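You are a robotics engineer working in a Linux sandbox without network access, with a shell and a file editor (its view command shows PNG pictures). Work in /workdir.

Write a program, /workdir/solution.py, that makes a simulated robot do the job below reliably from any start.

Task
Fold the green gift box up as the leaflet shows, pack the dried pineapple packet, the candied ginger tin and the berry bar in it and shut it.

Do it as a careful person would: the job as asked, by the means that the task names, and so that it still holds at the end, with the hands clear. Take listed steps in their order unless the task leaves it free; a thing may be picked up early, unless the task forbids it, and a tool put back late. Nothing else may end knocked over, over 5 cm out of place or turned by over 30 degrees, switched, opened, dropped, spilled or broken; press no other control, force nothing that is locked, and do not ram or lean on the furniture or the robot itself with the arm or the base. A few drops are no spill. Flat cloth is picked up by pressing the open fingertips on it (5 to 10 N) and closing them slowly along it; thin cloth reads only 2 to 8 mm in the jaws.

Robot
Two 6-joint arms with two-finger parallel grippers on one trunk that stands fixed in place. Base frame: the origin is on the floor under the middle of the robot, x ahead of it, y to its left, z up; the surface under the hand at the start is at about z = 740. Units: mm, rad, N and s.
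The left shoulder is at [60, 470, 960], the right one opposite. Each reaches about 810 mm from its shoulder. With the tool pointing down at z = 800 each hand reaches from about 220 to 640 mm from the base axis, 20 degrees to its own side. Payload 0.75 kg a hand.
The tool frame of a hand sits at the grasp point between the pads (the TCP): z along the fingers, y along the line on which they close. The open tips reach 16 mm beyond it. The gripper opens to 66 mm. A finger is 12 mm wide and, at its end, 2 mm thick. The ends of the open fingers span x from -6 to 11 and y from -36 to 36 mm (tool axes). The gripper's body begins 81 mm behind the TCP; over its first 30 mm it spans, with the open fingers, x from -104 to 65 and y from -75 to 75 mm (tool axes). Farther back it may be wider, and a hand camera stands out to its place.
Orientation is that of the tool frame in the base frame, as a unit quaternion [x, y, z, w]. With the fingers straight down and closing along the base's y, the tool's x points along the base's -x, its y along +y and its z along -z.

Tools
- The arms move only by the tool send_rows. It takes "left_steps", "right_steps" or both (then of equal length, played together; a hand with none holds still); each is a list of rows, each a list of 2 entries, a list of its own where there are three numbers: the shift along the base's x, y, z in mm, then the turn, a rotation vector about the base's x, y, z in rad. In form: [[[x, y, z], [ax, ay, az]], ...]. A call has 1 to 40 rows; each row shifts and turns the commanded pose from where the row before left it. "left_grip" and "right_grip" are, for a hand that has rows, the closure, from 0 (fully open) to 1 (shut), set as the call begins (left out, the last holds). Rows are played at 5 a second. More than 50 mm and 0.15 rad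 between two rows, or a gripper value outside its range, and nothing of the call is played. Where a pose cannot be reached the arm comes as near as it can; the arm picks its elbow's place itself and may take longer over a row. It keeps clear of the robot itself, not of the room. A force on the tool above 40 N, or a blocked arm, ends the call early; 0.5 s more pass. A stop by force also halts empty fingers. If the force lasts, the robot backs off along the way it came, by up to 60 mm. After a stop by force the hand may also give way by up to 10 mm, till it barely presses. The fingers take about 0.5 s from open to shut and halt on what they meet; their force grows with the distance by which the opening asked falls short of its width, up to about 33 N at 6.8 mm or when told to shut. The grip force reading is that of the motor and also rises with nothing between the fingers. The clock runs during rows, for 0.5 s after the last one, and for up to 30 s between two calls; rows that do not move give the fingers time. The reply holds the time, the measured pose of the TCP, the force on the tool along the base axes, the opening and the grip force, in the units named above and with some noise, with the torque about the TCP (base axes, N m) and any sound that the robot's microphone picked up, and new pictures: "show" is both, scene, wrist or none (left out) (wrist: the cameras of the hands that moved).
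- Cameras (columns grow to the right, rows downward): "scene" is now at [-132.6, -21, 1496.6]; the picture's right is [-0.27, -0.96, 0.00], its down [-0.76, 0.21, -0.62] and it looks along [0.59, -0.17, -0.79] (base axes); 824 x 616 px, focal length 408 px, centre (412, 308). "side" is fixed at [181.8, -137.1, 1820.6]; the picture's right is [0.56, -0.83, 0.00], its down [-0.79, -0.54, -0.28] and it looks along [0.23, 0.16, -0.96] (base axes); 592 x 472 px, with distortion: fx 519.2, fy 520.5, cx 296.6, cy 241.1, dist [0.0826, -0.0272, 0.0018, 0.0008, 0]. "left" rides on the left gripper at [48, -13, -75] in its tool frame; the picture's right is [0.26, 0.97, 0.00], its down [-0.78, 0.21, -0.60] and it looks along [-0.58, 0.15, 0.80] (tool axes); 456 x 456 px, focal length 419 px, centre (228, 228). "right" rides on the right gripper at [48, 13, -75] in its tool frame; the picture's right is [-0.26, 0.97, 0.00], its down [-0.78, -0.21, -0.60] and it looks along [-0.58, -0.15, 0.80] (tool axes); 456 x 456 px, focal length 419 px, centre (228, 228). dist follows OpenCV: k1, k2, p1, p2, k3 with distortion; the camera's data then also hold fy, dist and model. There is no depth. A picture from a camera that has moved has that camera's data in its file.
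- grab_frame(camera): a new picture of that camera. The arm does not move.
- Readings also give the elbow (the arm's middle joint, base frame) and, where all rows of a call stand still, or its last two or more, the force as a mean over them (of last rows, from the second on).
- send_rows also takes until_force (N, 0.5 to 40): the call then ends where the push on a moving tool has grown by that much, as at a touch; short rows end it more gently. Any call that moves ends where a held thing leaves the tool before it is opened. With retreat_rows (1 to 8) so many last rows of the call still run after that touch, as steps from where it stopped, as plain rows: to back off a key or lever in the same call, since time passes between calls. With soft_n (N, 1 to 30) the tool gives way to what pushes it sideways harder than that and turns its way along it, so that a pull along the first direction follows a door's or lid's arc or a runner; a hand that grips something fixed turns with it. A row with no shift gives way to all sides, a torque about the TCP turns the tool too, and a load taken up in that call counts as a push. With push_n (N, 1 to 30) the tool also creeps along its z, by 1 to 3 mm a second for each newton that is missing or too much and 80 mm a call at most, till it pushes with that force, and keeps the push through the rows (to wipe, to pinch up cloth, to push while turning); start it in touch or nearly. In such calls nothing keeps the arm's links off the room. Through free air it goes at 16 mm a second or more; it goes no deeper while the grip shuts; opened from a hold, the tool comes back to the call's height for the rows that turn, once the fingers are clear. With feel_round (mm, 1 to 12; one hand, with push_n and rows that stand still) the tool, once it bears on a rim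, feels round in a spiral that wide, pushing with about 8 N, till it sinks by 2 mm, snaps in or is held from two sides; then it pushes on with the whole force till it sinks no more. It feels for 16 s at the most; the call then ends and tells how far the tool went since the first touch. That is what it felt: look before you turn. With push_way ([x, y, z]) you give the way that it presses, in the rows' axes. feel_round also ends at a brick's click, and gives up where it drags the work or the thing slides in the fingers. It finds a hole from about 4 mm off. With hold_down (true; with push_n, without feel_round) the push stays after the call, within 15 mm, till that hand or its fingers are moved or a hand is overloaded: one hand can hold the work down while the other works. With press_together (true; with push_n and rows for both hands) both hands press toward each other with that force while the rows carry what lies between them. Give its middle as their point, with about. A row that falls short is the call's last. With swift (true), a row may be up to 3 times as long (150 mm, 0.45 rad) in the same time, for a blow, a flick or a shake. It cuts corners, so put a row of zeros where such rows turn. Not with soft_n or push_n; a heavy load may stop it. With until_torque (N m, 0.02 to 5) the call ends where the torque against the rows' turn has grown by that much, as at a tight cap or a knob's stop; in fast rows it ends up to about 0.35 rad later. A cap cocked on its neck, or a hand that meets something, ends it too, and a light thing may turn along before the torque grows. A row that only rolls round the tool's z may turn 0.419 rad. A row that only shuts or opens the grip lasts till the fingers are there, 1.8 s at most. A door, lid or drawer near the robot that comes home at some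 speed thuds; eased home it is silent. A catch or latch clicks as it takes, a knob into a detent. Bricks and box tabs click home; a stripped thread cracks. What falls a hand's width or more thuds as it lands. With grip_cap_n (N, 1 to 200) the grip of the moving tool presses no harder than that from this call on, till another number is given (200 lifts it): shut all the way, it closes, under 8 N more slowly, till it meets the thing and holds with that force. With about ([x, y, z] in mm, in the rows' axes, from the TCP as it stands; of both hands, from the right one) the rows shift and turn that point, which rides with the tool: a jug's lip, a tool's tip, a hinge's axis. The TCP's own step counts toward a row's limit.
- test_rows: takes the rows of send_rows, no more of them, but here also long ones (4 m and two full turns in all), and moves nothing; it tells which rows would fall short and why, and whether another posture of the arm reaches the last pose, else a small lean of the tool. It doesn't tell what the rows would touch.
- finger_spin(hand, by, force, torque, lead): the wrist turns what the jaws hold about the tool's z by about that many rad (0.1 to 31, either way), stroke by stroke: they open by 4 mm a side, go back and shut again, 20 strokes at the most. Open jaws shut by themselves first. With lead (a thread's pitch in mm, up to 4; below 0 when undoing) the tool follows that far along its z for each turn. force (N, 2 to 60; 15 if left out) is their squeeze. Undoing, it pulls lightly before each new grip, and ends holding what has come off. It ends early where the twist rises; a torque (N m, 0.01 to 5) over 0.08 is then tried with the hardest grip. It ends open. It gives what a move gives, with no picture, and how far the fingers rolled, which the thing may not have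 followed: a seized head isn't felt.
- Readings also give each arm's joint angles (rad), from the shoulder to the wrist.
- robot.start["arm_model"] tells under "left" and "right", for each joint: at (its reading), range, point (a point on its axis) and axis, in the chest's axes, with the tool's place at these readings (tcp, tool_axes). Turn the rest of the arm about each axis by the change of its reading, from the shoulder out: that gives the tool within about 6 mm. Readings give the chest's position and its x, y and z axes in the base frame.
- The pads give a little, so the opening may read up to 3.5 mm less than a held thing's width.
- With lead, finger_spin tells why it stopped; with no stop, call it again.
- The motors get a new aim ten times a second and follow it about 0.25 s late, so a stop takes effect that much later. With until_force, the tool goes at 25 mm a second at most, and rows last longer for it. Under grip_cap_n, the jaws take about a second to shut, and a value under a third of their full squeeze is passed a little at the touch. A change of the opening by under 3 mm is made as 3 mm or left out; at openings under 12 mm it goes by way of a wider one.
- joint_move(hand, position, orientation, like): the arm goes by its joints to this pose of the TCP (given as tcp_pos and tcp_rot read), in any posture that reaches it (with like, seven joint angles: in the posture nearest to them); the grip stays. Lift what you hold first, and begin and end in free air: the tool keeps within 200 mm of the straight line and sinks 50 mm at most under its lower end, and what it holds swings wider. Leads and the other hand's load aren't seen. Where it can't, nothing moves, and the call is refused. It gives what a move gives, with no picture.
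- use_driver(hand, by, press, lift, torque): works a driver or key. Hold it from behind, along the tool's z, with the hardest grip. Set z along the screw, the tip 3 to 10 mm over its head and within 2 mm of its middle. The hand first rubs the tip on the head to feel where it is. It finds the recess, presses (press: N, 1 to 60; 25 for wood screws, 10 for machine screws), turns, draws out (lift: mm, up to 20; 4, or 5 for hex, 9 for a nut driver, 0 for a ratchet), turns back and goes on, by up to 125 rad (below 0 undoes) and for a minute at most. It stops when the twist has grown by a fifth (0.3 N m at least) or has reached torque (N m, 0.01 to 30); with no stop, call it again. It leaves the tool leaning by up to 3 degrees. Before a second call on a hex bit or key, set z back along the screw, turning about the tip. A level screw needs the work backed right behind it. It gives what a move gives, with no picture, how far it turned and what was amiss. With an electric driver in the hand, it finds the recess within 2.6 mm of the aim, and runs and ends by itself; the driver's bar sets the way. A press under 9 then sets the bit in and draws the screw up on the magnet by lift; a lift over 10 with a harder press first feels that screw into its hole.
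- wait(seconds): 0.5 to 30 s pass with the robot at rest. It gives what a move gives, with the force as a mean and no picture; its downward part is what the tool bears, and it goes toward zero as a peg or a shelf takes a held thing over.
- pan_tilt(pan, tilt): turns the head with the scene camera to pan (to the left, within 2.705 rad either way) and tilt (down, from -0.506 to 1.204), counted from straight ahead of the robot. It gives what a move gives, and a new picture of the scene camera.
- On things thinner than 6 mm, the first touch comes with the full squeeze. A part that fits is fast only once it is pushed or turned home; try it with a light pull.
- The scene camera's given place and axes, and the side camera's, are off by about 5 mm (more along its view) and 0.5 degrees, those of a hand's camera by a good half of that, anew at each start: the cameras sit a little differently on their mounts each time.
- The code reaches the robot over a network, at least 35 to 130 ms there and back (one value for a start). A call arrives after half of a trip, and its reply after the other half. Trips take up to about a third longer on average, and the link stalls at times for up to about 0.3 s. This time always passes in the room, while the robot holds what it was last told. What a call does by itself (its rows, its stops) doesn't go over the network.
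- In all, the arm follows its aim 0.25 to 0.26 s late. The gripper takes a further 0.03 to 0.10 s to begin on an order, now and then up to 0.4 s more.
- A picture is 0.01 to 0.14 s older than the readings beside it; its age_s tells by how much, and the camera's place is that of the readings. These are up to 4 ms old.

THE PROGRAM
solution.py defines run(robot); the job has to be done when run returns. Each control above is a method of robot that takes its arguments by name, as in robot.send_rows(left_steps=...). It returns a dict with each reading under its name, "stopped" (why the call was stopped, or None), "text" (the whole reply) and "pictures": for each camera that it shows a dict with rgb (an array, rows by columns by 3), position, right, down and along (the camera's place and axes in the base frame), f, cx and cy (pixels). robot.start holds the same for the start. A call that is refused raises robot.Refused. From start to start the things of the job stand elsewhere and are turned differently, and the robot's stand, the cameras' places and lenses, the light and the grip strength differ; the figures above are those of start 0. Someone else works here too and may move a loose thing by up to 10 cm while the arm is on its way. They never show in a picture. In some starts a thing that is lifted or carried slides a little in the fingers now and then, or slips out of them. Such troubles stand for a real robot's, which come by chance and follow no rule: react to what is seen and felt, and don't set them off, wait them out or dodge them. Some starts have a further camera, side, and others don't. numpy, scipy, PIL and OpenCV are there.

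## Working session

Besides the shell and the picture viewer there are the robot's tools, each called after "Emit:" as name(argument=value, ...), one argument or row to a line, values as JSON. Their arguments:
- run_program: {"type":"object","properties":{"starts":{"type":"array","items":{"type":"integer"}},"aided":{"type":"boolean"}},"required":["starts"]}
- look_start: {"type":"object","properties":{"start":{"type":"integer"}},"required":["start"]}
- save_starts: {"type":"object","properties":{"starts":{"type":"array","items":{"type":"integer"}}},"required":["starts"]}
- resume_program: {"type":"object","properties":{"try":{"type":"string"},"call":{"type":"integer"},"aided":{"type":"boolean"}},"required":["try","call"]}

Start 0 reads:
time_s: 0.0
left_tcp_pos: [327.2, 133.4, 1047.9]
left_tcp_rot: [0.001, 1.0, 0.007, -0.004]
left_ft_force: [-0.2, 0.5, -0.7]
left_torque: [0.05, -0.01, 0.03]
left_finger_gap: 65.9
left_finger_force: 0.0
left_joint angles: [0.901, 0.255, 0.0, 1.274, 0.0, 1.628, 0.897]
left_elbow: [143.1, 365.9, 1235.0]
right_tcp_pos: [411.7, -284.4, 1005.7]
right_tcp_rot: [-0.001, 1.0, -0.004, -0.006]
right_ft_force: [0.0, -0.8, 0.4]
right_torque: [-0.04, 0.03, 0.0]
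right_finger_gap: 65.9
right_finger_force: 0.0
right_joint angles: [0.485, 0.148, 0.0, 1.564, 0.0, 1.443, 0.482]
right_elbow: [151.0, -422.1, 1248.0]
chest position: [0.1, -0.0, 960.0]
chest axes: [[1.0, 0.0, 0.0], [0.0, 1.0, 0.0], [0.0, 0.0, 1.0]]
head pan, tilt: [-0.276, 0.908]
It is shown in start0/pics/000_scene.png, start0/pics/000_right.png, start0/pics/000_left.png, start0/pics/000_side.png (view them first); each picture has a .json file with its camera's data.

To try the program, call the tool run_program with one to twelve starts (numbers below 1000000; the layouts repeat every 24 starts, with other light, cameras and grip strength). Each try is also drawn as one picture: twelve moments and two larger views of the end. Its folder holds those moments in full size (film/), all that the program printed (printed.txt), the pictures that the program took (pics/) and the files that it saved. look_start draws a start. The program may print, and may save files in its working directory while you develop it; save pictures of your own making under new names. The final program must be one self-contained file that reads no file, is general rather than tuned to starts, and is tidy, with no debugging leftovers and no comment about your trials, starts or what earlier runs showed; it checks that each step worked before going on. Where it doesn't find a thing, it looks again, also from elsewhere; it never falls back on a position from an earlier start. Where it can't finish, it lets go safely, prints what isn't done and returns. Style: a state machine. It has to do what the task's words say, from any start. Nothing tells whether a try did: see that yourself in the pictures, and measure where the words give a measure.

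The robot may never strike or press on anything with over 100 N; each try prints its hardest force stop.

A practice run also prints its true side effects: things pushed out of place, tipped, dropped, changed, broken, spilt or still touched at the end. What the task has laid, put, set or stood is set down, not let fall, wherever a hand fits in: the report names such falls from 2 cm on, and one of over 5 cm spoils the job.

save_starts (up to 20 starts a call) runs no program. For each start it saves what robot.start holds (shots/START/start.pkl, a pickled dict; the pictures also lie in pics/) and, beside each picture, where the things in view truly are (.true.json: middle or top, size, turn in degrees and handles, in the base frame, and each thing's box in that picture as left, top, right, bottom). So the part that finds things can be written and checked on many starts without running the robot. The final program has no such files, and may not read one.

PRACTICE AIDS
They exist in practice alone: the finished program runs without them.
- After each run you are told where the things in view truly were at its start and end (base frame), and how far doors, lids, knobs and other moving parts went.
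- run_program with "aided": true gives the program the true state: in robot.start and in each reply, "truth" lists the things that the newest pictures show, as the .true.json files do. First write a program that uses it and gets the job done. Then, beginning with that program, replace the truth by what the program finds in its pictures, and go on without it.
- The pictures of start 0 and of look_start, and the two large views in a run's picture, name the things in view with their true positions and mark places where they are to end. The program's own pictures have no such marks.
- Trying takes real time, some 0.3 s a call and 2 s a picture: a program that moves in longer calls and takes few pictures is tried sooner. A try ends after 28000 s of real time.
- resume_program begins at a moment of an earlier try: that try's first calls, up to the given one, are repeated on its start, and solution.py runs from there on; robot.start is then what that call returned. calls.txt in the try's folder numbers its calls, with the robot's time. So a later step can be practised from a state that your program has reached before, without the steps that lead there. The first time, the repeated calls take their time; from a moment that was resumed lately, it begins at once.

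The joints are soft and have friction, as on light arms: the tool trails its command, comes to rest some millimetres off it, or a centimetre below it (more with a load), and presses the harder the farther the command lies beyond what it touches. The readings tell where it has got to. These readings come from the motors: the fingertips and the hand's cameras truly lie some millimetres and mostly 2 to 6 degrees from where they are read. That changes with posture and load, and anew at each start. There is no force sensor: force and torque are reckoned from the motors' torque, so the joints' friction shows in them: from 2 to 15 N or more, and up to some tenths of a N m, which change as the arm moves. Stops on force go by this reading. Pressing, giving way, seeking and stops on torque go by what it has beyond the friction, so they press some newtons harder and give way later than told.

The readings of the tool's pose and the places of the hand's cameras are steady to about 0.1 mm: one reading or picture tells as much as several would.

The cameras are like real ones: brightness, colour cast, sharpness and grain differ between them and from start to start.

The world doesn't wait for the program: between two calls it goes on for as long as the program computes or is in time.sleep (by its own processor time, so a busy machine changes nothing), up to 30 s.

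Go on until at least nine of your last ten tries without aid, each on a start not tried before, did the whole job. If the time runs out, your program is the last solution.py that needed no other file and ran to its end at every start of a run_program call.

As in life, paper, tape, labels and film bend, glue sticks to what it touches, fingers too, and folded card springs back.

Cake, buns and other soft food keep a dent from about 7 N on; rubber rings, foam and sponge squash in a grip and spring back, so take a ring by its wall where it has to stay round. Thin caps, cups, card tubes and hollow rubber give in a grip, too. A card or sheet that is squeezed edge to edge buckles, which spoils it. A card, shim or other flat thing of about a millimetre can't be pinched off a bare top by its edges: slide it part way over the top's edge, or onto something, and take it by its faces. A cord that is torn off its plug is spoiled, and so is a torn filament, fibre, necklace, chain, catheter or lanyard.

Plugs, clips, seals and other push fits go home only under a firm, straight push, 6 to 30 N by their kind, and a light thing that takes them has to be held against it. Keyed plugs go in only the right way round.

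```bash
cd /workdir; ls -laR . | head -50; cat start0/pics/*.json; nproc; free -g; python3 -c "import cv2, scipy, numpy; print(cv2.__version__, scipy.__version__, numpy.__version__)"
```

```text
.:
total 16
drwxr-xr-x  4 agent agent 4096 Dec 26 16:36 .
drwxr-xr-x 22 root  root  4096 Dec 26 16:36 ..
drwxr-xr-x  2 agent agent 4096 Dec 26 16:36 pics
drwxr-xr-x  3 agent agent 4096 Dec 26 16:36 start0

./pics:
total 8
drwxr-xr-x 2 agent agent 4096 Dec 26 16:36 .
drwxr-xr-x 4 agent agent 4096 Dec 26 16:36 ..

./start0:
total 12
drwxr-xr-x 3 agent agent 4096 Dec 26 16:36 .
drwxr-xr-x 4 agent agent 4096 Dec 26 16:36 ..
drwxr-xr-x 2 agent agent 4096 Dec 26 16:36 pics

./start0/pics:
total 1644
drwxr-xr-x 2 agent agent   4096 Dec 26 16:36 .
drwxr-xr-x 3 agent agent   4096 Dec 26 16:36 ..
-rw-r--r-- 1 agent agent    194 Jan  1  1970 000_left.json
-rw-r--r-- 1 agent agent 242924 Jan  1  1970 000_left.png
-rw-r--r-- 1 agent agent    199 Jan  1  1970 000_right.json
-rw-r--r-- 1 agent agent 229715 Jan  1  1970 000_right.png
-rw-r--r-- 1 agent agent    198 Jan  1  1970 000_scene.json
-rw-r--r-- 1 agent agent 766497 Jan  1  1970 000_scene.png
-rw-r--r-- 1 agent agent    271 Jan  1  1970 000_side.json
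-rw-r--r-- 1 agent agent 406252 Jan  1  1970 000_side.png
{"position": [279.5, 119.4, 1124.1], "right": [-0.2534, 0.9672, 0.0153], "down": [0.7819, 0.1955, 0.592], "along": [0.5697, 0.162, -0.8058], "f": 419.0, "cx": 228.0, "cy": 228.0, "age_s": 0.049}{"position": [364.2, -270.6, 1081.0], "right": [0.2534, 0.9674, -0.0092], "down": [0.7836, -0.1997, 0.5884], "along": [0.5673, -0.1563, -0.8086], "f": 419.0, "cx": 228.0, "cy": 228.0, "age_s": 0.015}{"position": [-132.6, -21.0, 1496.6], "right": [-0.2721, -0.9623, 0.0], "down": [-0.7585, 0.2145, -0.6153], "along": [0.5921, -0.1675, -0.7883], "f": 408.3, "cx": 412.0, "cy": 308.0, "age_s": 0.021}{"position": [181.8, -137.1, 1820.6], "right": [0.5622, -0.827, 0.0], "down": [-0.7937, -0.5396, -0.281], "along": [0.2324, 0.158, -0.9597], "f": 519.2, "cx": 296.6, "cy": 241.1, "fy": 520.5, "dist": [0.0826, -0.0272, 0.0018, 0.0008, 0], "model": "radial", "age_s": 0.02}2
               total        used        free      shared  buff/cache   available
Mem:               3           0           3           0           0           3
Swap:              0           0           0
4.12.0 1.16.1 2.3.5
```

View /workdir/start0/pics/000_scene.png

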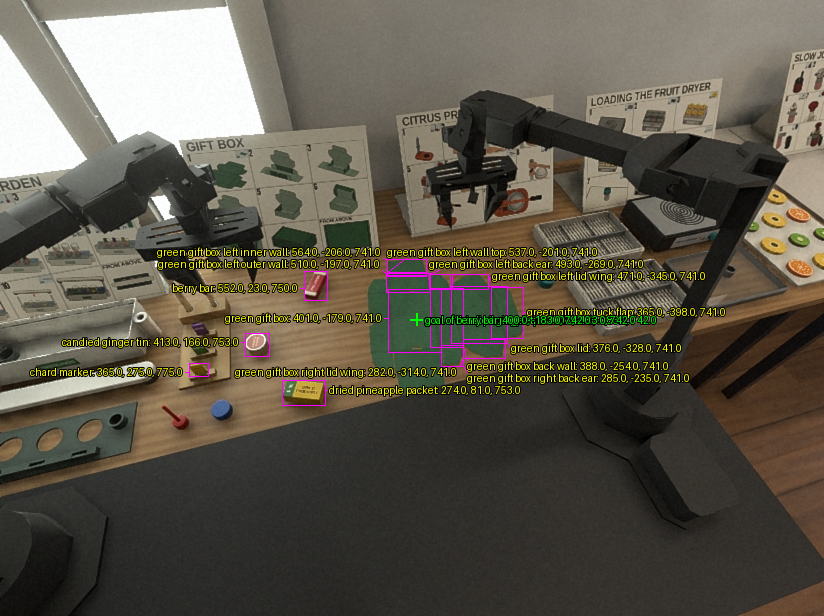

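View /workdir/start0/pics/000_right.png

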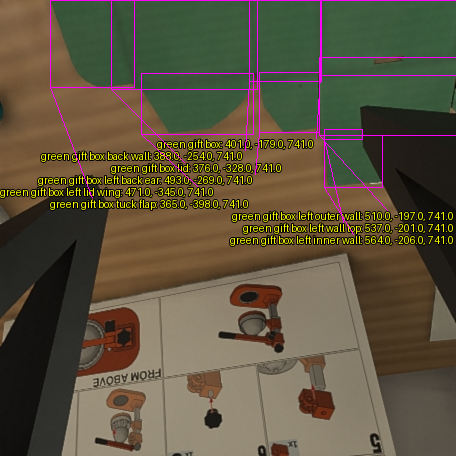

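View /workdir/start0/pics/000_left.png

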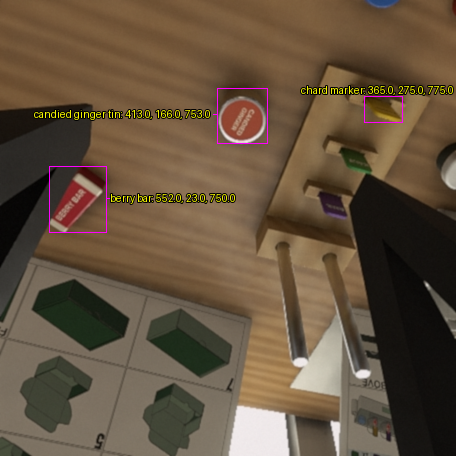

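View /workdir/start0/pics/000_side.png

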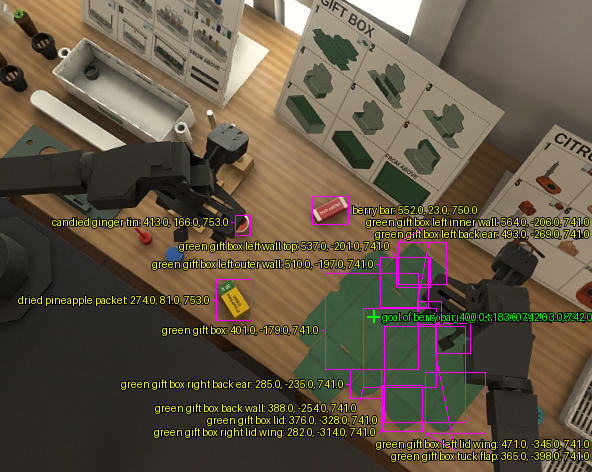

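Emit:
save_starts(
  starts=[0,1,2,3,4,5,6,7,8,9,10,11],
)

```text
shots/0: start.pkl, pics/000_scene.true.json, pics/000_right.true.json, pics/000_left.true.json, pics/000_side.true.json
shots/1: start.pkl, pics/000_scene.true.json, pics/000_right.true.json, pics/000_left.true.json, pics/000_side.true.json
shots/2: start.pkl, pics/000_scene.true.json, pics/000_right.true.json, pics/000_left.true.json, pics/000_side.true.json
shots/3: start.pkl, pics/000_scene.true.json, pics/000_right.true.json, pics/000_left.true.json, pics/000_side.true.json
shots/4: start.pkl, pics/000_scene.true.json, pics/000_right.true.json, pics/000_left.true.json, pics/000_side.true.json
shots/5: start.pkl, pics/000_scene.true.json, pics/000_right.true.json, pics/000_left.true.json, pics/000_side.true.json
shots/6: start.pkl, pics/000_scene.true.json, pics/000_right.true.json, pics/000_left.true.json, pics/000_side.true.json
shots/7: start.pkl, pics/000_scene.true.json, pics/000_right.true.json, pics/000_left.true.json, pics/000_side.true.json
shots/8: start.pkl, pics/000_scene.true.json, pics/000_right.true.json, pics/000_left.true.json, pics/000_side.true.json
shots/9: start.pkl, pics/000_scene.true.json, pics/000_right.true.json, pics/000_left.true.json, pics/000_side.true.json
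shots/10: start.pkl, pics/000_scene.true.json, pics/000_right.true.json, pics/000_left.true.json, pics/000_side.true.json
shots/11: start.pkl, pics/000_scene.true.json, pics/000_right.true.json, pics/000_left.true.json, pics/000_side.true.json
```

Emit:
save_starts(
  starts=[12,13,14,15,16,17,18,19,20,21,22,23],
)

```text
shots/12: start.pkl, pics/000_scene.true.json, pics/000_right.true.json, pics/000_left.true.json, pics/000_side.true.json
shots/13: start.pkl, pics/000_scene.true.json, pics/000_right.true.json, pics/000_left.true.json, pics/000_side.true.json
shots/14: start.pkl, pics/000_scene.true.json, pics/000_right.true.json, pics/000_left.true.json, pics/000_side.true.json
shots/15: start.pkl, pics/000_scene.true.json, pics/000_right.true.json, pics/000_left.true.json, pics/000_side.true.json
shots/16: start.pkl, pics/000_scene.true.json, pics/000_right.true.json, pics/000_left.true.json, pics/000_side.true.json
shots/17: start.pkl, pics/000_scene.true.json, pics/000_right.true.json, pics/000_left.true.json, pics/000_side.true.json
shots/18: start.pkl, pics/000_scene.true.json, pics/000_right.true.json, pics/000_left.true.json, pics/000_side.true.json
shots/19: start.pkl, pics/000_scene.true.json, pics/000_right.true.json, pics/000_left.true.json, pics/000_side.true.json
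shots/20: start.pkl, pics/000_scene.true.json, pics/000_right.true.json, pics/000_left.true.json, pics/000_side.true.json
shots/21: start.pkl, pics/000_scene.true.json, pics/000_right.true.json, pics/000_left.true.json, pics/000_side.true.json
shots/22: start.pkl, pics/000_scene.true.json, pics/000_right.true.json, pics/000_left.true.json, pics/000_side.true.json
shots/23: start.pkl, pics/000_scene.true.json, pics/000_right.true.json, pics/000_left.true.json, pics/000_side.true.json
```

```bash
cd /workdir; ls -R shots/0; cat shots/0/pics/000_scene.true.json; echo; python3 -c "
import pickle
d=pickle.load(open('shots/0/start.pkl','rb'))
for k,v in d.items():
    if k=='pictures':
        for c,p in v.items(): print(c,{a:(b if a!='rgb' else b.shape) for a,b in p.items()})
    else: print(k,':',v)
"
```

```text
shots/0:
pics
start.pkl

shots/0/pics:
000_left.json
000_left.png
000_left.true.json
000_right.json
000_right.png
000_right.true.json
000_scene.json
000_scene.png
000_scene.true.json
000_side.json
000_side.png
000_side.true.json
{"time_s": 0.0, "things": [{"name": "green gift box", "centre": [401.0, -179.0, 741.0], "size": [171.0, 102.0, 2.0], "yaw": 171.0, "tilt": 0, "foot_top_z": [740.0, 742.0], "box": [388, 289, 441, 352]}, {"name": "dried pineapple packet", "centre": [274.0, 81.0, 753.0], "size": [36.0, 74.0, 26.0], "yaw": 158.0, "tilt": 0, "foot_top_z": [740.0, 766.0], "box": [282, 380, 325, 405]}, {"name": "green gift box inside", "top": [400.0, -183.0, 742.0], "size": [132.0, 76.0], "yaw": 171.0}, {"name": "candied ginger tin", "centre": [413.0, 166.0, 753.0], "size": [44.0, 44.0, 26.0], "yaw": -12.0, "tilt": 0, "foot_top_z": [740.0, 766.0], "box": [245, 333, 269, 356]}, {"name": "berry bar", "centre": [552.0, 23.0, 750.0], "size": [30.0, 76.0, 20.0], "yaw":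 62.0, "tilt": 0, "foot_top_z": [740.0, 760.0], "box": [304, 271, 327, 300]}, {"name": "green gift box back wall", "centre": [388.0, -254.0, 741.0], "moves": "turns", "axis": [-0.99, 0.16, 0.0], "pivot": [393.0, -229.0, 741.0], "now": -0.0, "shut_open": [90.0, 0.0], "box": [430, 288, 463, 347]}, {"name": "green gift box lid", "centre": [376.0, -328.0, 741.0], "moves": "turns", "axis": [-0.99, 0.16, 0.0], "pivot": [384.0, -279.0, 741.0], "now": -0.0, "shut_open": [90.0, 0.0], "box": [451, 286, 507, 343]}, {"name": "green gift box left back ear", "centre": [493.0, -269.0, 741.0], "handles": [[510.0, -268.0, 741.0]], "moves": "turns", "axis": [-0.16, -0.99, 0.0], "pivot": [471.0, -268.0, 741.0], "now": 0.0, "shut_open": [90.0, 0.0], "box": [429, 274, 450, 289]}, {"name": "green gift box left lid wing", "centre": [471.0, -345.0, 741.0], "handles": [[484.0, -358.0, 741.0]], "moves": "turns", "axis": [-0.16, -0.99, 0.0], "pivot": [453.0, -339.0, 741.0], "now": 0.0, "shut_open": [90.0, 0.0], "box": [452, 274, 488, 289]}, {"name": "green gift box tuck flap", "centre": [365.0, -398.0, 741.0], "handles": [[362.0, -412.0, 741.0]], "moves": "turns", "axis": [-0.99, 0.16, 0.0], "pivot": [368.0, -377.0, 741.0], "now": -0.0, "shut_open": [90.0, 0.0], "box": [491, 287, 523, 338]}, {"name": "green gift box left outer wall", "centre": [510.0, -197.0, 741.0], "moves": "turns", "axis": [-0.16, -0.99, 0.0], "pivot": [485.0, -193.0, 741.0], "now": -0.0, "shut_open": [90.0, 0.0], "box": [386, 273, 430, 292]}, {"name": "green gift box right lid wing", "centre": [282.0, -314.0, 741.0], "handles": [[264.0, -322.0, 741.0]], "moves": "turns", "axis": [0.16, 0.99, 0.0], "pivot": [300.0, -314.0, 741.0], "now": 0.0, "shut_open": [90.0, 0.0], "box": [463, 339, 505, 358]}, {"name": "green gift box right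 back ear", "centre": [285.0, -235.0, 741.0], "handles": [[269.0, -229.0, 741.0]], "moves": "turns", "axis": [0.16, 0.99, 0.0], "pivot": [306.0, -241.0, 741.0], "now": 0.0, "shut_open": [90.0, 0.0], "box": [441, 345, 463, 366]}, {"name": "green gift box left wall top", "centre": [537.0, -201.0, 741.0], "moves": "turns", "axis": [-0.16, -0.99, 0.0], "pivot": [535.0, -201.0, 741.0], "now": -0.0, "shut_open": [90.0, 0.0], "box": [387, 272, 426, 276]}, {"name": "chard marker", "centre": [365.0, 275.0, 775.0], "size": [24.0, 3.0, 46.0], "yaw": -90.0, "tilt": 0, "foot_top_z": [752.0, 798.0], "box": [189, 363, 208, 376]}, {"name": "green gift box left inner wall", "centre": [564.0, -206.0, 741.0], "handles": [[580.0, -208.0, 741.0]], "moves": "turns", "axis": [-0.16, -0.99, 0.0], "pivot": [540.0, -202.0, 741.0], "now": -0.0, "shut_open": [90.0, 0.0], "box": [387, 259, 426, 275]}]}
stopped : None
text : time_s: 0.0
left_tcp_pos: [327.2, 133.4, 1047.9]
left_tcp_rot: [0.001, 1.0, 0.007, -0.004]
left_ft_force: [-0.2, 0.5, -0.7]
left_torque: [0.05, -0.01, 0.03]
left_finger_gap: 65.9
left_finger_force: 0.0
left_joint angles: [0.901, 0.255, 0.0, 1.274, 0.0, 1.628, 0.897]
left_elbow: [143.1, 365.9, 1235.0]
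right_tcp_pos: [411.7, -284.4, 1005.7]
right_tcp_rot: [-0.001, 1.0, -0.004, -0.006]
right_ft_force: [0.0, -0.8, 0.4]
right_torque: [-0.04, 0.03, 0.0]
right_finger_gap: 65.9
right_finger_force: 0.0
right_joint angles: [0.485, 0.148, 0.0, 1.564, 0.0, 1.443, 0.482]
right_elbow: [151.0, -422.1, 1248.0]
chest position: [0.1, -0.0, 960.0]
chest axes: [[1.0, 0.0, 0.0], [0.0, 1.0, 0.0], [0.0, 0.0, 1.0]]
head pan, tilt: [-0.276, 0.908]
time_s : 0.0
left_tcp_pos : [327.2, 133.4, 1047.9]
left_tcp_rot : [0.001, 1.0, 0.007, -0.004]
left_ft_force : [-0.2, 0.5, -0.7]
left_torque : [0.05, -0.01, 0.03]
left_finger_gap : 65.9
left_finger_force : 0.0
left_joint angles : [0.901, 0.255, 0.0, 1.274, 0.0, 1.628, 0.897]
left_elbow : [143.1, 365.9, 1235.0]
right_tcp_pos : [411.7, -284.4, 1005.7]
right_tcp_rot : [-0.001, 1.0, -0.004, -0.006]
right_ft_force : [0.0, -0.8, 0.4]
right_torque : [-0.04, 0.03, 0.0]
right_finger_gap : 65.9
right_finger_force : 0.0
right_joint angles : [0.485, 0.148, 0.0, 1.564, 0.0, 1.443, 0.482]
right_elbow : [151.0, -422.1, 1248.0]
chest position : [0.1, -0.0, 960.0]
chest axes : [[1.0, 0.0, 0.0], [0.0, 1.0, 0.0], [0.0, 0.0, 1.0]]
head pan, tilt : [-0.276, 0.908]
scene {'position': array([-132.6,  -21. , 1496.6]), 'right': array([-0.2721, -0.9623,  0.    ]), 'down': array([-0.7585,  0.2145, -0.6153]), 'along': array([ 0.5921, -0.1675, -0.7883]), 'f': 408.3, 'cx': 412.0, 'cy': 308.0, 'age_s': 0.021, 'rgb': (616, 824, 3)}
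right {'position': array([ 364.2, -270.6, 1081. ]), 'right': array([ 0.2534,  0.9674, -0.0092]), 'down': array([ 0.7836, -0.1997,  0.5884]), 'along': array([ 0.5673, -0.1563, -0.8086]), 'f': 419.0, 'cx': 228.0, 'cy': 228.0, 'age_s': 0.015, 'rgb': (456, 456, 3)}
left {'position': array([ 279.5,  119.4, 1124.1]), 'right': array([-0.2534,  0.9672,  0.0153]), 'down': array([0.7819, 0.1955, 0.592 ]), 'along': array([ 0.5697,  0.162 , -0.8058]), 'f': 419.0, 'cx': 228.0, 'cy': 228.0, 'age_s': 0.049, 'rgb': (456, 456, 3)}
side {'position': array([ 181.8, -137.1, 1820.6]), 'right': array([ 0.5622, -0.827 ,  0.    ]), 'down': array([-0.7937, -0.5396, -0.281 ]), 'along': array([ 0.2324,  0.158 , -0.9597]), 'f': 519.2, 'cx': 296.6, 'cy': 241.1, 'fy': 520.5, 'dist': array([ 0.0826, -0.0272,  0.0018,  0.0008,  0.    ]), 'model': 'radial', 'age_s': 0.02, 'rgb': (472, 592, 3)}
arm_model : {'left': {'at': [0.89989, 0.25482, 0.0, 1.27461, -0.00035, 1.62892, 0.89658], 'range': [[-3.05433, 3.05433], [-1.81514, 1.22173], [0.0, 0.0], [0.03491, 3.10669], [-3.05433, 3.05433], [-1.8326, 2.19911], [-3.05433, 3.05433]], 'point': [[60.0, 470.0, -48.0], [60.0, 470.0, 0.0], [60.0, 470.0, 0.0], [142.8, 365.6, 275.3], [267.1, 209.1, 283.6], [329.2, 130.8, 287.7], [328.1, 132.2, 182.9]], 'axis': [[0.0, 0.0, -1.0], [0.7833, 0.6216, 0.0], [0.0, 0.0, 0.0], [0.7833, 0.6216, 0.0], [-0.6211, 0.7826, -0.0413], [0.7833, 0.6216, 0.0003], [0.0103, -0.0134, 0.9999]], 'slides': [False, False, False, False, False, False, False], 'tcp': [327.2, 133.5, 88.0], 'tool_axes': [[-1.0, 0.0025, 0.0095], [0.0026, 0.9999, 0.0134], [-0.0095, 0.0134, -0.9999]]}, 'right': {'at': [0.48555, 0.14905, 0.0, 1.56347, 0.00052, 1.44374, 0.48241], 'range': [[-3.05433, 3.05433], [-1.81514, 1.22173], [0.0, 0.0], [0.03491, 3.10669], [-3.05433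, 3.05433], [-1.8326, 2.19911], [-3.05433, 3.05433]], 'point': [[60.0, -470.0, -48.0], [60.0, -470.0, 0.0], [60.0, -470.0, 0.0], [151.5, -421.7, 287.8], [326.6, -329.3, 259.6], [414.1, -283.1, 245.5], [412.7, -283.8, 140.7]], 'axis': [[0.0, 0.0, 1.0], [-0.4667, 0.8844, 0.0], [0.0, 0.0, 0.0], [-0.4667, 0.8844, 0.0], [0.8755, 0.4621, -0.1413], [-0.4667, 0.8844, 0.0006], [-0.0133, -0.0064, -0.9999]], 'slides': [False, False, False, False, False, False, False], 'tcp': [411.6, -284.4, 45.7], 'tool_axes': [[-0.9999, -0.0024, 0.0125], [-0.0024, 1.0, -0.0063], [-0.0125, -0.0064, -0.9999]]}}
```

```bash
cd /workdir; cat > mont.py <<'E'
import sys,pickle,numpy as np,cv2,json
ids=[int(a) for a in sys.argv[2:]]
ims=[]
for i in ids:
    d=pickle.load(open(f'shots/{i}/start.pkl','rb'))
    im=d['pictures']['scene']['rgb'][:,:,::-1].copy()
    cv2.putText(im,str(i),(10,40),0,1.2,(0,0,255),2)
    ims.append(im)
rows=[np.hstack(ims[i:i+2]) for i in range(0,len(ims),2)]
cv2.imwrite(sys.argv[1],np.vstack(rows))
E
mkdir -p v; python3 mont.py v/m0.png 0 1 2 3; python3 mont.py v/m1.png 4 5 6 7;  python3 mont.py v/m2.png 8 9 10 11
python3 - <<'E'
import json,glob,pickle
for i in range(24):
    d=pickle.load(open(f'/workdir/shots/{i}/start.pkl','rb'))
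    T={}
    for f in glob.glob(f'/workdir/shots/{i}/pics/*.true.json'):
        for t in json.load(open(f))['things']: T[t['name']]=t
    print(i, list(d['pictures']), d['head pan, tilt'], d['chest position'], d['chest axes'][0], d['left_tcp_pos'], d['right_tcp_pos'], d['pictures']['scene']['position'])
    for n,t in T.items():
        if 'moves' in t: continue
        print('    ',n,t.get('centre',t.get('top')),t['size'],t['yaw'])
E
```

```text
0 ['scene', 'right', 'left', 'side'] [-0.276, 0.908] [0.1, -0.0, 960.0] [1.0, 0.0, 0.0] [327.2, 133.4, 1047.9] [411.7, -284.4, 1005.7] [-132.6  -21.  1496.6]
     green gift box [401.0, -179.0, 741.0] [171.0, 102.0, 2.0] 171.0
     dried pineapple packet [274.0, 81.0, 753.0] [36.0, 74.0, 26.0] 158.0
     green gift box inside [400.0, -183.0, 742.0] [132.0, 76.0] 171.0
     candied ginger tin [413.0, 166.0, 753.0] [44.0, 44.0, 26.0] -12.0
     berry bar [552.0, 23.0, 750.0] [30.0, 76.0, 20.0] 62.0
     chard marker [365.0, 275.0, 775.0] [24.0, 3.0, 46.0] -90.0
1 ['scene', 'right', 'left', 'side'] [-0.3, 0.995] [0.0, 0.0, 960.0] [1.0, 0.0, 0.0] [351.7, 21.2, 1012.3] [435.6, -340.5, 1023.7] [-138.3  -21.2 1490.2]
     green gift box [383.0, -311.0, 741.0] [171.0, 102.0, 2.0] -135.0
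     dried pineapple packet [336.0, 113.0, 753.0] [36.0, 74.0, 26.0] 71.0
     green gift box inside [386.0, -314.0, 742.0] [132.0, 76.0] -135.0
     candied ginger tin [601.0, 30.0, 753.0] [44.0, 44.0, 26.0] -96.0
     berry bar [275.0, -17.0, 750.0] [30.0, 76.0, 20.0] 93.0
     lamp post [531.0, 198.0, 835.0] [14.0, 14.0, 170.0] -90.0
     chard marker [365.0, 225.0, 775.0] [24.0, 3.0, 46.0] -90.0
2 ['scene', 'right', 'left', 'side'] [-0.091, 0.949] [-0.0, 0.1, 959.9] [1.0, 0.0004, 0.0] [349.5, 229.2, 1060.6] [338.2, -99.0, 975.6] [-132.5   -6.8 1493.6]
     green gift box [346.0, -117.0, 741.0] [171.0, 102.0, 2.0] -50.0
     dried pineapple packet [583.0, 198.0, 753.0] [36.0, 74.0, 26.0] 57.0
     green gift box inside [349.0, -114.0, 742.0] [132.0, 76.0] -50.0
     candied ginger tin [258.0, 305.0, 753.0] [44.0, 44.0, 26.0] -146.0
     berry bar [475.0, 267.0, 750.0] [30.0, 76.0, 20.0] -52.0
3 ['scene', 'right', 'left', 'side'] [-0.042, 0.796] [0.1, -0.1, 960.1] [1.0, 0.0, 0.0] [362.6, 266.0, 996.7] [349.5, -40.6, 981.5] [-123.8   -3.5 1505.6]
     green gift box [401.0, -45.0, 741.0] [171.0, 102.0, 2.0] -129.0
     dried pineapple packet [550.0, 142.0, 753.0] [36.0, 74.0, 26.0] -151.0
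     green gift box inside [404.0, -48.0, 742.0] [132.0, 76.0] -129.0
     candied ginger tin [443.0, 284.0, 753.0] [44.0, 44.0, 26.0] 6.0
     berry bar [624.0, 274.0, 750.0] [30.0, 76.0, 20.0] -106.0
     chard marker [415.0, 375.0, 775.0] [24.0, 3.0, 46.0] -90.0
     filler cap [330.0, 340.0, 749.0] [36.0, 36.0, 18.0] -90.0
     kale marker [465.0, 375.0, 775.0] [24.0, 3.0, 46.0] -90.0
4 ['scene', 'right', 'left', 'side'] [0.138, 0.836] [0.1, -0.0, 960.0] [1.0, 0.0, 0.0] [450.9, 276.7, 968.3] [327.5, -131.3, 1057.3] [-126.5   11.2 1502.5]
     green gift box [433.0, -92.0, 741.0] [171.0, 102.0, 2.0] 109.0
     dried pineapple packet [260.0, 214.0, 753.0] [36.0, 74.0, 26.0] -127.0
     green gift box inside [429.0, -93.0, 742.0] [132.0, 76.0] 109.0
     candied ginger tin [285.0, 102.0, 753.0] [44.0, 44.0, 26.0] -44.0
     berry bar [529.0, 95.0, 750.0] [30.0, 76.0, 20.0] 135.0
     lamp post [531.0, 352.0, 835.0] [14.0, 14.0, 170.0] -90.0
     basil marker [465.0, 325.0, 775.0] [24.0, 3.0, 46.0] -90.0
     kale marker [415.0, 325.0, 775.0] [24.0, 3.0, 46.0] -90.0
     chard marker [365.0, 325.0, 775.0] [24.0, 3.0, 46.0] -90.0
     parts holder [450.0, 325.0, 758.0] [100.0, 200.0, 36.0] -90.0
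     filler cap [280.0, 290.0, 749.0] [36.0, 36.0, 18.0] -90.0
     level float [275.0, 365.0, 781.0] [25.0, 25.0, 82.0] -90.0
5 ['scene', 'right', 'left', 'side'] [-0.103, 0.934] [-0.0, 0.1, 960.1] [1.0, 0.0, 0.0] [424.8, 398.7, 1066.6] [349.8, -39.1, 987.5] [-131.6   -7.8 1494.7]
     green gift box [361.0, -3.0, 741.0] [171.0, 102.0, 2.0] -119.0
     dried pineapple packet [524.0, 235.0, 753.0] [36.0, 74.0, 26.0] -118.0
     green gift box inside [364.0, -5.0, 742.0] [132.0, 76.0] -119.0
     candied ginger tin [405.0, 254.0, 753.0] [44.0, 44.0, 26.0] -177.0
     berry bar [605.0, 304.0, 750.0] [30.0, 76.0, 20.0] 3.0
     lamp post [531.0, 348.0, 835.0] [14.0, 14.0, 170.0] -90.0
6 ['scene', 'right', 'left', 'side'] [0.049, 0.974] [0.1, 0.0, 960.0] [1.0, 0.0, 0.0] [341.9, 85.1, 980.4] [320.1, -149.2, 1036.6] [-133.9    3.6 1491.7]
     green gift box [455.0, -132.0, 741.0] [171.0, 102.0, 2.0] 133.0
     dried pineapple packet [357.0, 119.0, 753.0] [36.0, 74.0, 26.0] -177.0
     green gift box inside [452.0, -135.0, 742.0] [132.0, 76.0] 133.0
     candied ginger tin [534.0, 16.0, 753.0] [44.0, 44.0, 26.0] -109.0
     berry bar [268.0, 44.0, 750.0] [30.0, 76.0, 20.0] -133.0
     chard marker [365.0, 275.0, 775.0] [24.0, 3.0, 46.0] -90.0
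     filler cap [280.0, 240.0, 749.0] [36.0, 36.0, 18.0] -90.0
     kale marker [415.0, 275.0, 775.0] [24.0, 3.0, 46.0] -90.0
     lamp post [531.0, 248.0, 835.0] [14.0, 14.0, 170.0] -90.0
7 ['scene', 'right', 'left', 'side'] [0.307, 1.023] [0.1, 0.1, 959.9] [1.0, 0.0004, 0.0] [268.7, 105.6, 1064.9] [323.4, -140.7, 1019.5] [-140.2   21.1 1488.2]
     green gift box [427.0, -108.0, 741.0] [171.0, 102.0, 2.0] -114.0
     dried pineapple packet [396.0, 219.0, 753.0] [36.0, 74.0, 26.0] -162.0
     green gift box inside [430.0, -109.0, 742.0] [132.0, 76.0] -114.0
     candied ginger tin [598.0, 116.0, 753.0] [44.0, 44.0, 26.0] -96.0
     berry bar [522.0, 173.0, 750.0] [30.0, 76.0, 20.0] -147.0
8 ['scene', 'right', 'left', 'side'] [0.246, 0.967] [0.0, -0.0, 960.1] [1.0, 0.0, 0.0] [327.4, 131.1, 1032.3] [375.0, -181.2, 986.8] [-135.5   17.9 1492.2]
     green gift box [437.0, -212.0, 741.0] [171.0, 102.0, 2.0] -166.0
     dried pineapple packet [553.0, 91.0, 753.0] [36.0, 74.0, 26.0] -95.0
     green gift box inside [438.0, -216.0, 742.0] [132.0, 76.0] -166.0
     candied ginger tin [474.0, 217.0, 753.0] [44.0, 44.0, 26.0] 128.0
     berry bar [280.0, 49.0, 750.0] [30.0, 76.0, 20.0] -97.0
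9 ['scene', 'right', 'left', 'side'] [0.314, 1.031] [0.0, 0.2, 959.8] [1.0, 0.0, 0.0] [430.0, 295.2, 999.3] [351.9, -20.3, 982.4] [-140.9   21.5 1487.5]
     green gift box [409.0, -41.0, 741.0] [171.0, 102.0, 2.0] 170.0
     dried pineapple packet [307.0, 228.0, 753.0] [36.0, 74.0, 26.0] -5.0
     green gift box inside [408.0, -45.0, 742.0] [132.0, 76.0] 170.0
     candied ginger tin [433.0, 268.0, 753.0] [44.0, 44.0, 26.0] -8.0
     berry bar [522.0, 284.0, 750.0] [30.0, 76.0, 20.0] -50.0
     lamp post [581.0, 452.0, 835.0] [14.0, 14.0, 170.0] -90.0
     chard marker [415.0, 425.0, 775.0] [24.0, 3.0, 46.0] -90.0
     kale marker [465.0, 425.0, 775.0] [24.0, 3.0, 46.0] -90.0
10 ['scene', 'right', 'left', 'side'] [-0.328, 1.012] [0.1, -0.2, 959.9] [1.0, 0.0004, 0.0] [332.1, 118.9, 1032.9] [351.5, -224.9, 969.1] [-140.   -22.8 1488.9]
     green gift box [291.0, -164.0, 741.0] [171.0, 102.0, 2.0] -102.0
     dried pineapple packet [307.0, 99.0, 753.0] [36.0, 74.0, 26.0] 114.0
     green gift box inside [295.0, -165.0, 742.0] [132.0, 76.0] -102.0
     candied ginger tin [546.0, 60.0, 753.0] [44.0, 44.0, 26.0] 134.0
     berry bar [436.0, 127.0, 750.0] [30.0, 76.0, 20.0] -90.0
11 ['scene', 'right', 'left', 'side'] [-0.18, 1.082] [0.0, -0.0, 960.1] [1.0, 0.0004, 0.0] [325.7, 135.9, 1032.6] [380.4, -169.9, 991.0] [-142.1  -11.9 1484.1]
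     green gift box [385.0, -115.0, 741.0] [171.0, 102.0, 2.0] -119.0
     dried pineapple packet [349.0, 198.0, 753.0] [36.0, 74.0, 26.0] -146.0
     green gift box inside [389.0, -117.0, 742.0] [132.0, 76.0] -119.0
     candied ginger tin [528.0, 168.0, 753.0] [44.0, 44.0, 26.0] 15.0
     berry bar [344.0, 99.0, 750.0] [30.0, 76.0, 20.0] -102.0
12 ['scene', 'right', 'left', 'side'] [0.49, 0.998] [-0.2, -0.0, 960.1] [1.0, 0.0, 0.0] [435.9, 340.7, 1061.1] [349.7, -42.4, 1021.2] [-143.8   33.8 1490. ]
     green gift box [368.0, 4.0, 741.0] [171.0, 102.0, 2.0] -112.0
     dried pineapple packet [271.0, 241.0, 753.0] [36.0, 74.0, 26.0] 171.0
     green gift box inside [371.0, 3.0, 742.0] [132.0, 76.0] -112.0
     candied ginger tin [461.0, 250.0, 753.0] [44.0, 44.0, 26.0] 5.0
     berry bar [565.0, 259.0, 750.0] [30.0, 76.0, 20.0] 122.0
     lamp post [531.0, 402.0, 835.0] [14.0, 14.0, 170.0] -90.0
     kale marker [415.0, 375.0, 775.0] [24.0, 3.0, 46.0] -90.0
     basil marker [465.0, 375.0, 775.0] [24.0, 3.0, 46.0] -90.0
     chard marker [365.0, 375.0, 775.0] [24.0, 3.0, 46.0] -90.0
13 ['scene', 'right', 'left', 'side'] [-0.066, 0.906] [-0.0, -0.1, 960.0] [1.0, 0.0, 0.0] [345.7, 234.7, 1052.6] [328.4, -127.8, 996.1] [-129.7   -5.2 1496.8]
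     green gift box [369.0, -69.0, 741.0] [171.0, 102.0, 2.0] -118.0
     dried pineapple packet [332.0, 263.0, 753.0] [36.0, 74.0, 26.0] 144.0
     green gift box inside [372.0, -71.0, 742.0] [132.0, 76.0] -118.0
     candied ginger tin [323.0, 142.0, 753.0] [44.0, 44.0, 26.0] 168.0
     berry bar [585.0, 86.0, 750.0] [30.0, 76.0, 20.0] -156.0
     lamp post [531.0, 348.0, 835.0] [14.0, 14.0, 170.0] -90.0
     chard marker [365.0, 375.0, 775.0] [24.0, 3.0, 46.0] -90.0
14 ['scene', 'right', 'left', 'side'] [-0.077, 0.972] [0.1, 0.1, 960.0] [1.0, 0.0, 0.0] [323.2, 143.0, 1019.2] [264.6, -116.7, 1066.0] [-133.9   -5.6 1491.8]
     green gift box [354.0, -107.0, 741.0] [171.0, 102.0, 2.0] 172.0
     dried pineapple packet [347.0, 208.0, 753.0] [36.0, 74.0, 26.0] -68.0
     green gift box inside [353.0, -111.0, 742.0] [132.0, 76.0] 172.0
     candied ginger tin [567.0, 165.0, 753.0] [44.0, 44.0, 26.0] 5.0
     berry bar [321.0, 80.0, 750.0] [30.0, 76.0, 20.0] 168.0
     chard marker [365.0, 325.0, 775.0] [24.0, 3.0, 46.0] -90.0
     filler cap [280.0, 290.0, 749.0] [36.0, 36.0, 18.0] -90.0
     lamp post [531.0, 298.0, 835.0] [14.0, 14.0, 170.0] -90.0
     kale marker [415.0, 325.0, 775.0] [24.0, 3.0, 46.0] -90.0
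     basil marker [465.0, 325.0, 775.0] [24.0, 3.0, 46.0] -90.0
15 ['scene', 'right', 'left', 'side'] [-0.246, 0.97] [-0.0, 0.2, 959.9] [1.0, 0.0, 0.0] [333.3, 117.1, 999.2] [263.5, -118.0, 1069.6] [-134.6  -18.1 1490.1]
     green gift box [383.0, -134.0, 741.0] [171.0, 102.0, 2.0] -56.0
     dried pineapple packet [418.0, 172.0, 753.0] [36.0, 74.0, 26.0] -156.0
     green gift box inside [386.0, -131.0, 742.0] [132.0, 76.0] -56.0
     candied ginger tin [321.0, 162.0, 753.0] [44.0, 44.0, 26.0] -87.0
     berry bar [572.0, 108.0, 750.0] [30.0, 76.0, 20.0] -29.0
     filler cap [330.0, 290.0, 749.0] [36.0, 36.0, 18.0] -90.0
     chard marker [415.0, 325.0, 775.0] [24.0, 3.0, 46.0] -90.0
     kale marker [465.0, 325.0, 775.0] [24.0, 3.0, 46.0] -90.0
16 ['scene', 'right', 'left', 'side'] [-0.003, 0.85] [0.0, 0.2, 959.9] [1.0, 0.0, 0.0] [347.7, 55.1, 985.6] [359.2, -301.4, 1026.7] [-1.2650e+02 -3.0000e-01  1.5012e+03]
     green gift box [403.0, -293.0, 741.0] [171.0, 102.0, 2.0] -156.0
     dried pineapple packet [581.0, -33.0, 753.0] [36.0, 74.0, 26.0] 158.0
     green gift box inside [405.0, -297.0, 742.0] [132.0, 76.0] -156.0
     candied ginger tin [366.0, -77.0, 753.0] [44.0, 44.0, 26.0] 151.0
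     berry bar [503.0, 96.0, 750.0] [30.0, 76.0, 20.0] 172.0
     filler cap [330.0, 190.0, 749.0] [36.0, 36.0, 18.0] -90.0
     chard marker [415.0, 225.0, 775.0] [24.0, 3.0, 46.0] -90.0
     kale marker [465.0, 225.0, 775.0] [24.0, 3.0, 46.0] -90.0
     lamp post [581.0, 198.0, 835.0] [14.0, 14.0, 170.0] -90.0
17 ['scene', 'right', 'left', 'side'] [0.031, 1.009] [0.0, 0.0, 959.8] [1.0, 0.0, 0.0] [341.4, 89.7, 1025.4] [467.7, -313.8, 971.1] [-136.1    2.2 1489.1]
     green gift box [384.0, -245.0, 741.0] [171.0, 102.0, 2.0] -60.0
     dried pineapple packet [369.0, 37.0, 753.0] [36.0, 74.0, 26.0] 116.0
     green gift box inside [388.0, -243.0, 742.0] [132.0, 76.0] -60.0
     candied ginger tin [598.0, 69.0, 753.0] [44.0, 44.0, 26.0] 172.0
     berry bar [399.0, 133.0, 750.0] [30.0, 76.0, 20.0] -82.0
     chard marker [415.0, 225.0, 775.0] [24.0, 3.0, 46.0] -90.0
     filler cap [330.0, 190.0, 749.0] [36.0, 36.0, 18.0] -90.0
18 ['scene', 'right', 'left', 'side'] [-0.134, 1.03] [0.1, 0.1, 959.8] [1.0, 0.0, 0.0] [345.3, 66.1, 978.3] [319.6, -149.7, 1037.7] [-138.1   -9.4 1487.6]
     green gift box [463.0, -220.0, 741.0] [171.0, 102.0, 2.0] 156.0
     dried pineapple packet [432.0, -48.0, 753.0] [36.0, 74.0, 26.0] 87.0
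     green gift box inside [461.0, -223.0, 742.0] [132.0, 76.0] 156.0
     candied ginger tin [415.0, 159.0, 753.0] [44.0, 44.0, 26.0] -85.0
     berry bar [603.0, 177.0, 750.0] [30.0, 76.0, 20.0] 98.0
     filler cap [380.0, 240.0, 749.0] [36.0, 36.0, 18.0] -90.0
     chard marker [465.0, 275.0, 775.0] [24.0, 3.0, 46.0] -90.0
     level float [375.0, 315.0, 781.0] [25.0, 25.0, 82.0] -90.0
     kale marker [515.0, 275.0, 775.0] [24.0, 3.0, 46.0] -90.0
19 ['scene', 'right', 'left', 'side'] [0.188, 0.876] [0.2, 0.1, 960.0] [1.0, 0.0, 0.0] [455.6, 293.6, 990.8] [347.3, -60.5, 1013.0] [-129.3   14.8 1499.2]
     green gift box [348.0, -102.0, 741.0] [171.0, 102.0, 2.0] -65.0
     dried pineapple packet [547.0, 116.0, 753.0] [36.0, 74.0, 26.0] 40.0
     green gift box inside [352.0, -100.0, 742.0] [132.0, 76.0] -65.0
     candied ginger tin [386.0, 311.0, 753.0] [44.0, 44.0, 26.0] -148.0
     berry bar [488.0, 211.0, 750.0] [30.0, 76.0, 20.0] 47.0
     lamp post [531.0, 452.0, 835.0] [14.0, 14.0, 170.0] -90.0
     basil marker [465.0, 425.0, 775.0] [24.0, 3.0, 46.0] -90.0
     kale marker [415.0, 425.0, 775.0] [24.0, 3.0, 46.0] -90.0
     chard marker [365.0, 425.0, 775.0] [24.0, 3.0, 46.0] -90.0
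     parts holder [450.0, 425.0, 758.0] [100.0, 200.0, 36.0] -90.0
20 ['scene', 'right', 'left', 'side'] [-0.168, 1.0] [0.1, 0.0, 960.0] [1.0, 0.0004, 0.0] [324.0, 139.2, 1042.0] [279.6, -71.9, 1072.6] [-134.7  -12.4 1486.9]
     green gift box [336.0, -126.0, 741.0] [171.0, 102.0, 2.0] -93.0
     dried pineapple packet [341.0, 231.0, 753.0] [36.0, 74.0, 26.0] -126.0
     green gift box inside [340.0, -126.0, 742.0] [132.0, 76.0] -93.0
     candied ginger tin [494.0, 229.0, 753.0] [44.0, 44.0, 26.0] 179.0
     berry bar [639.0, 116.0, 750.0] [30.0, 76.0, 20.0] 141.0
     filler cap [330.0, 340.0, 749.0] [36.0, 36.0, 18.0] -90.0
     chard marker [415.0, 375.0, 775.0] [24.0, 3.0, 46.0] -90.0
21 ['scene', 'right', 'left', 'side'] [0.534, 1.094] [-0.0, -0.1, 959.8] [1.0, 0.0004, 0.0] [410.8, 325.8, 1012.0] [350.7, -32.3, 992.1] [-150.9   33.1 1483.4]
     green gift box [399.0, 27.0, 741.0] [171.0, 102.0, 2.0] -124.0
     dried pineapple packet [285.0, 315.0, 753.0] [36.0, 74.0, 26.0] 17.0
     green gift box inside [403.0, 25.0, 742.0] [132.0, 76.0] -124.0
     candied ginger tin [396.0, 267.0, 753.0] [44.0, 44.0, 26.0] -160.0
     berry bar [530.0, 200.0, 751.0] [30.0, 76.0, 20.0] 179.0
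     lamp post [531.0, 452.0, 835.0] [14.0, 14.0, 170.0] -90.0
     kale marker [415.0, 425.0, 775.0] [24.0, 3.0, 46.0] -90.0
     chard marker [365.0, 425.0, 775.0] [24.0, 3.0, 46.0] -90.0
     basil marker [465.0, 425.0, 775.0] [24.0, 3.0, 46.0] -90.0
22 ['scene', 'right', 'left', 'side'] [-0.054, 0.719] [-0.0, 0.2, 960.2] [1.0, 0.0, 0.0] [345.4, 68.2, 1002.9] [454.0, -319.8, 1017.6] [-120.3   -4.7 1512.1]
     green gift box [460.0, -219.0, 741.0] [171.0, 102.0, 2.0] -178.0
     dried pineapple packet [384.0, -49.0, 753.0] [36.0, 74.0, 26.0] -11.0
     green gift box inside [461.0, -223.0, 742.0] [132.0, 76.0] -178.0
     candied ginger tin [518.0, 109.0, 753.0] [44.0, 44.0, 26.0] -97.0
     berry bar [612.0, 119.0, 750.0] [30.0, 76.0, 20.0] -179.0
     filler cap [380.0, 190.0, 749.0] [36.0, 36.0, 18.0] -90.0
     chard marker [465.0, 225.0, 775.0] [24.0, 3.0, 46.0] -90.0
     level float [375.0, 265.0, 781.0] [25.0, 25.0, 82.0] -90.0
23 ['scene', 'right', 'left', 'side'] [-0.129, 0.829] [-0.0, -0.1, 960.0] [1.0, 0.0004, 0.0] [334.9, 111.5, 1016.5] [446.6, -330.9, 991.3] [-126.   -10.5 1502.9]
     green gift box [491.0, -248.0, 741.0] [171.0, 102.0, 2.0] -110.0
     dried pineapple packet [401.0, 39.0, 753.0] [36.0, 74.0, 26.0] -80.0
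     green gift box inside [495.0, -250.0, 742.0] [132.0, 76.0] -110.0
     candied ginger tin [615.0, 87.0, 753.0] [44.0, 44.0, 26.0] -91.0
     berry bar [494.0, 113.0, 750.0] [30.0, 76.0, 20.0] -130.0
     filler cap [380.0, 190.0, 749.0] [36.0, 36.0, 18.0] -90.0
     chard marker [465.0, 225.0, 775.0] [24.0, 3.0, 46.0] -90.0
     level float [375.0, 265.0, 781.0] [25.0, 25.0, 82.0] -90.0
```

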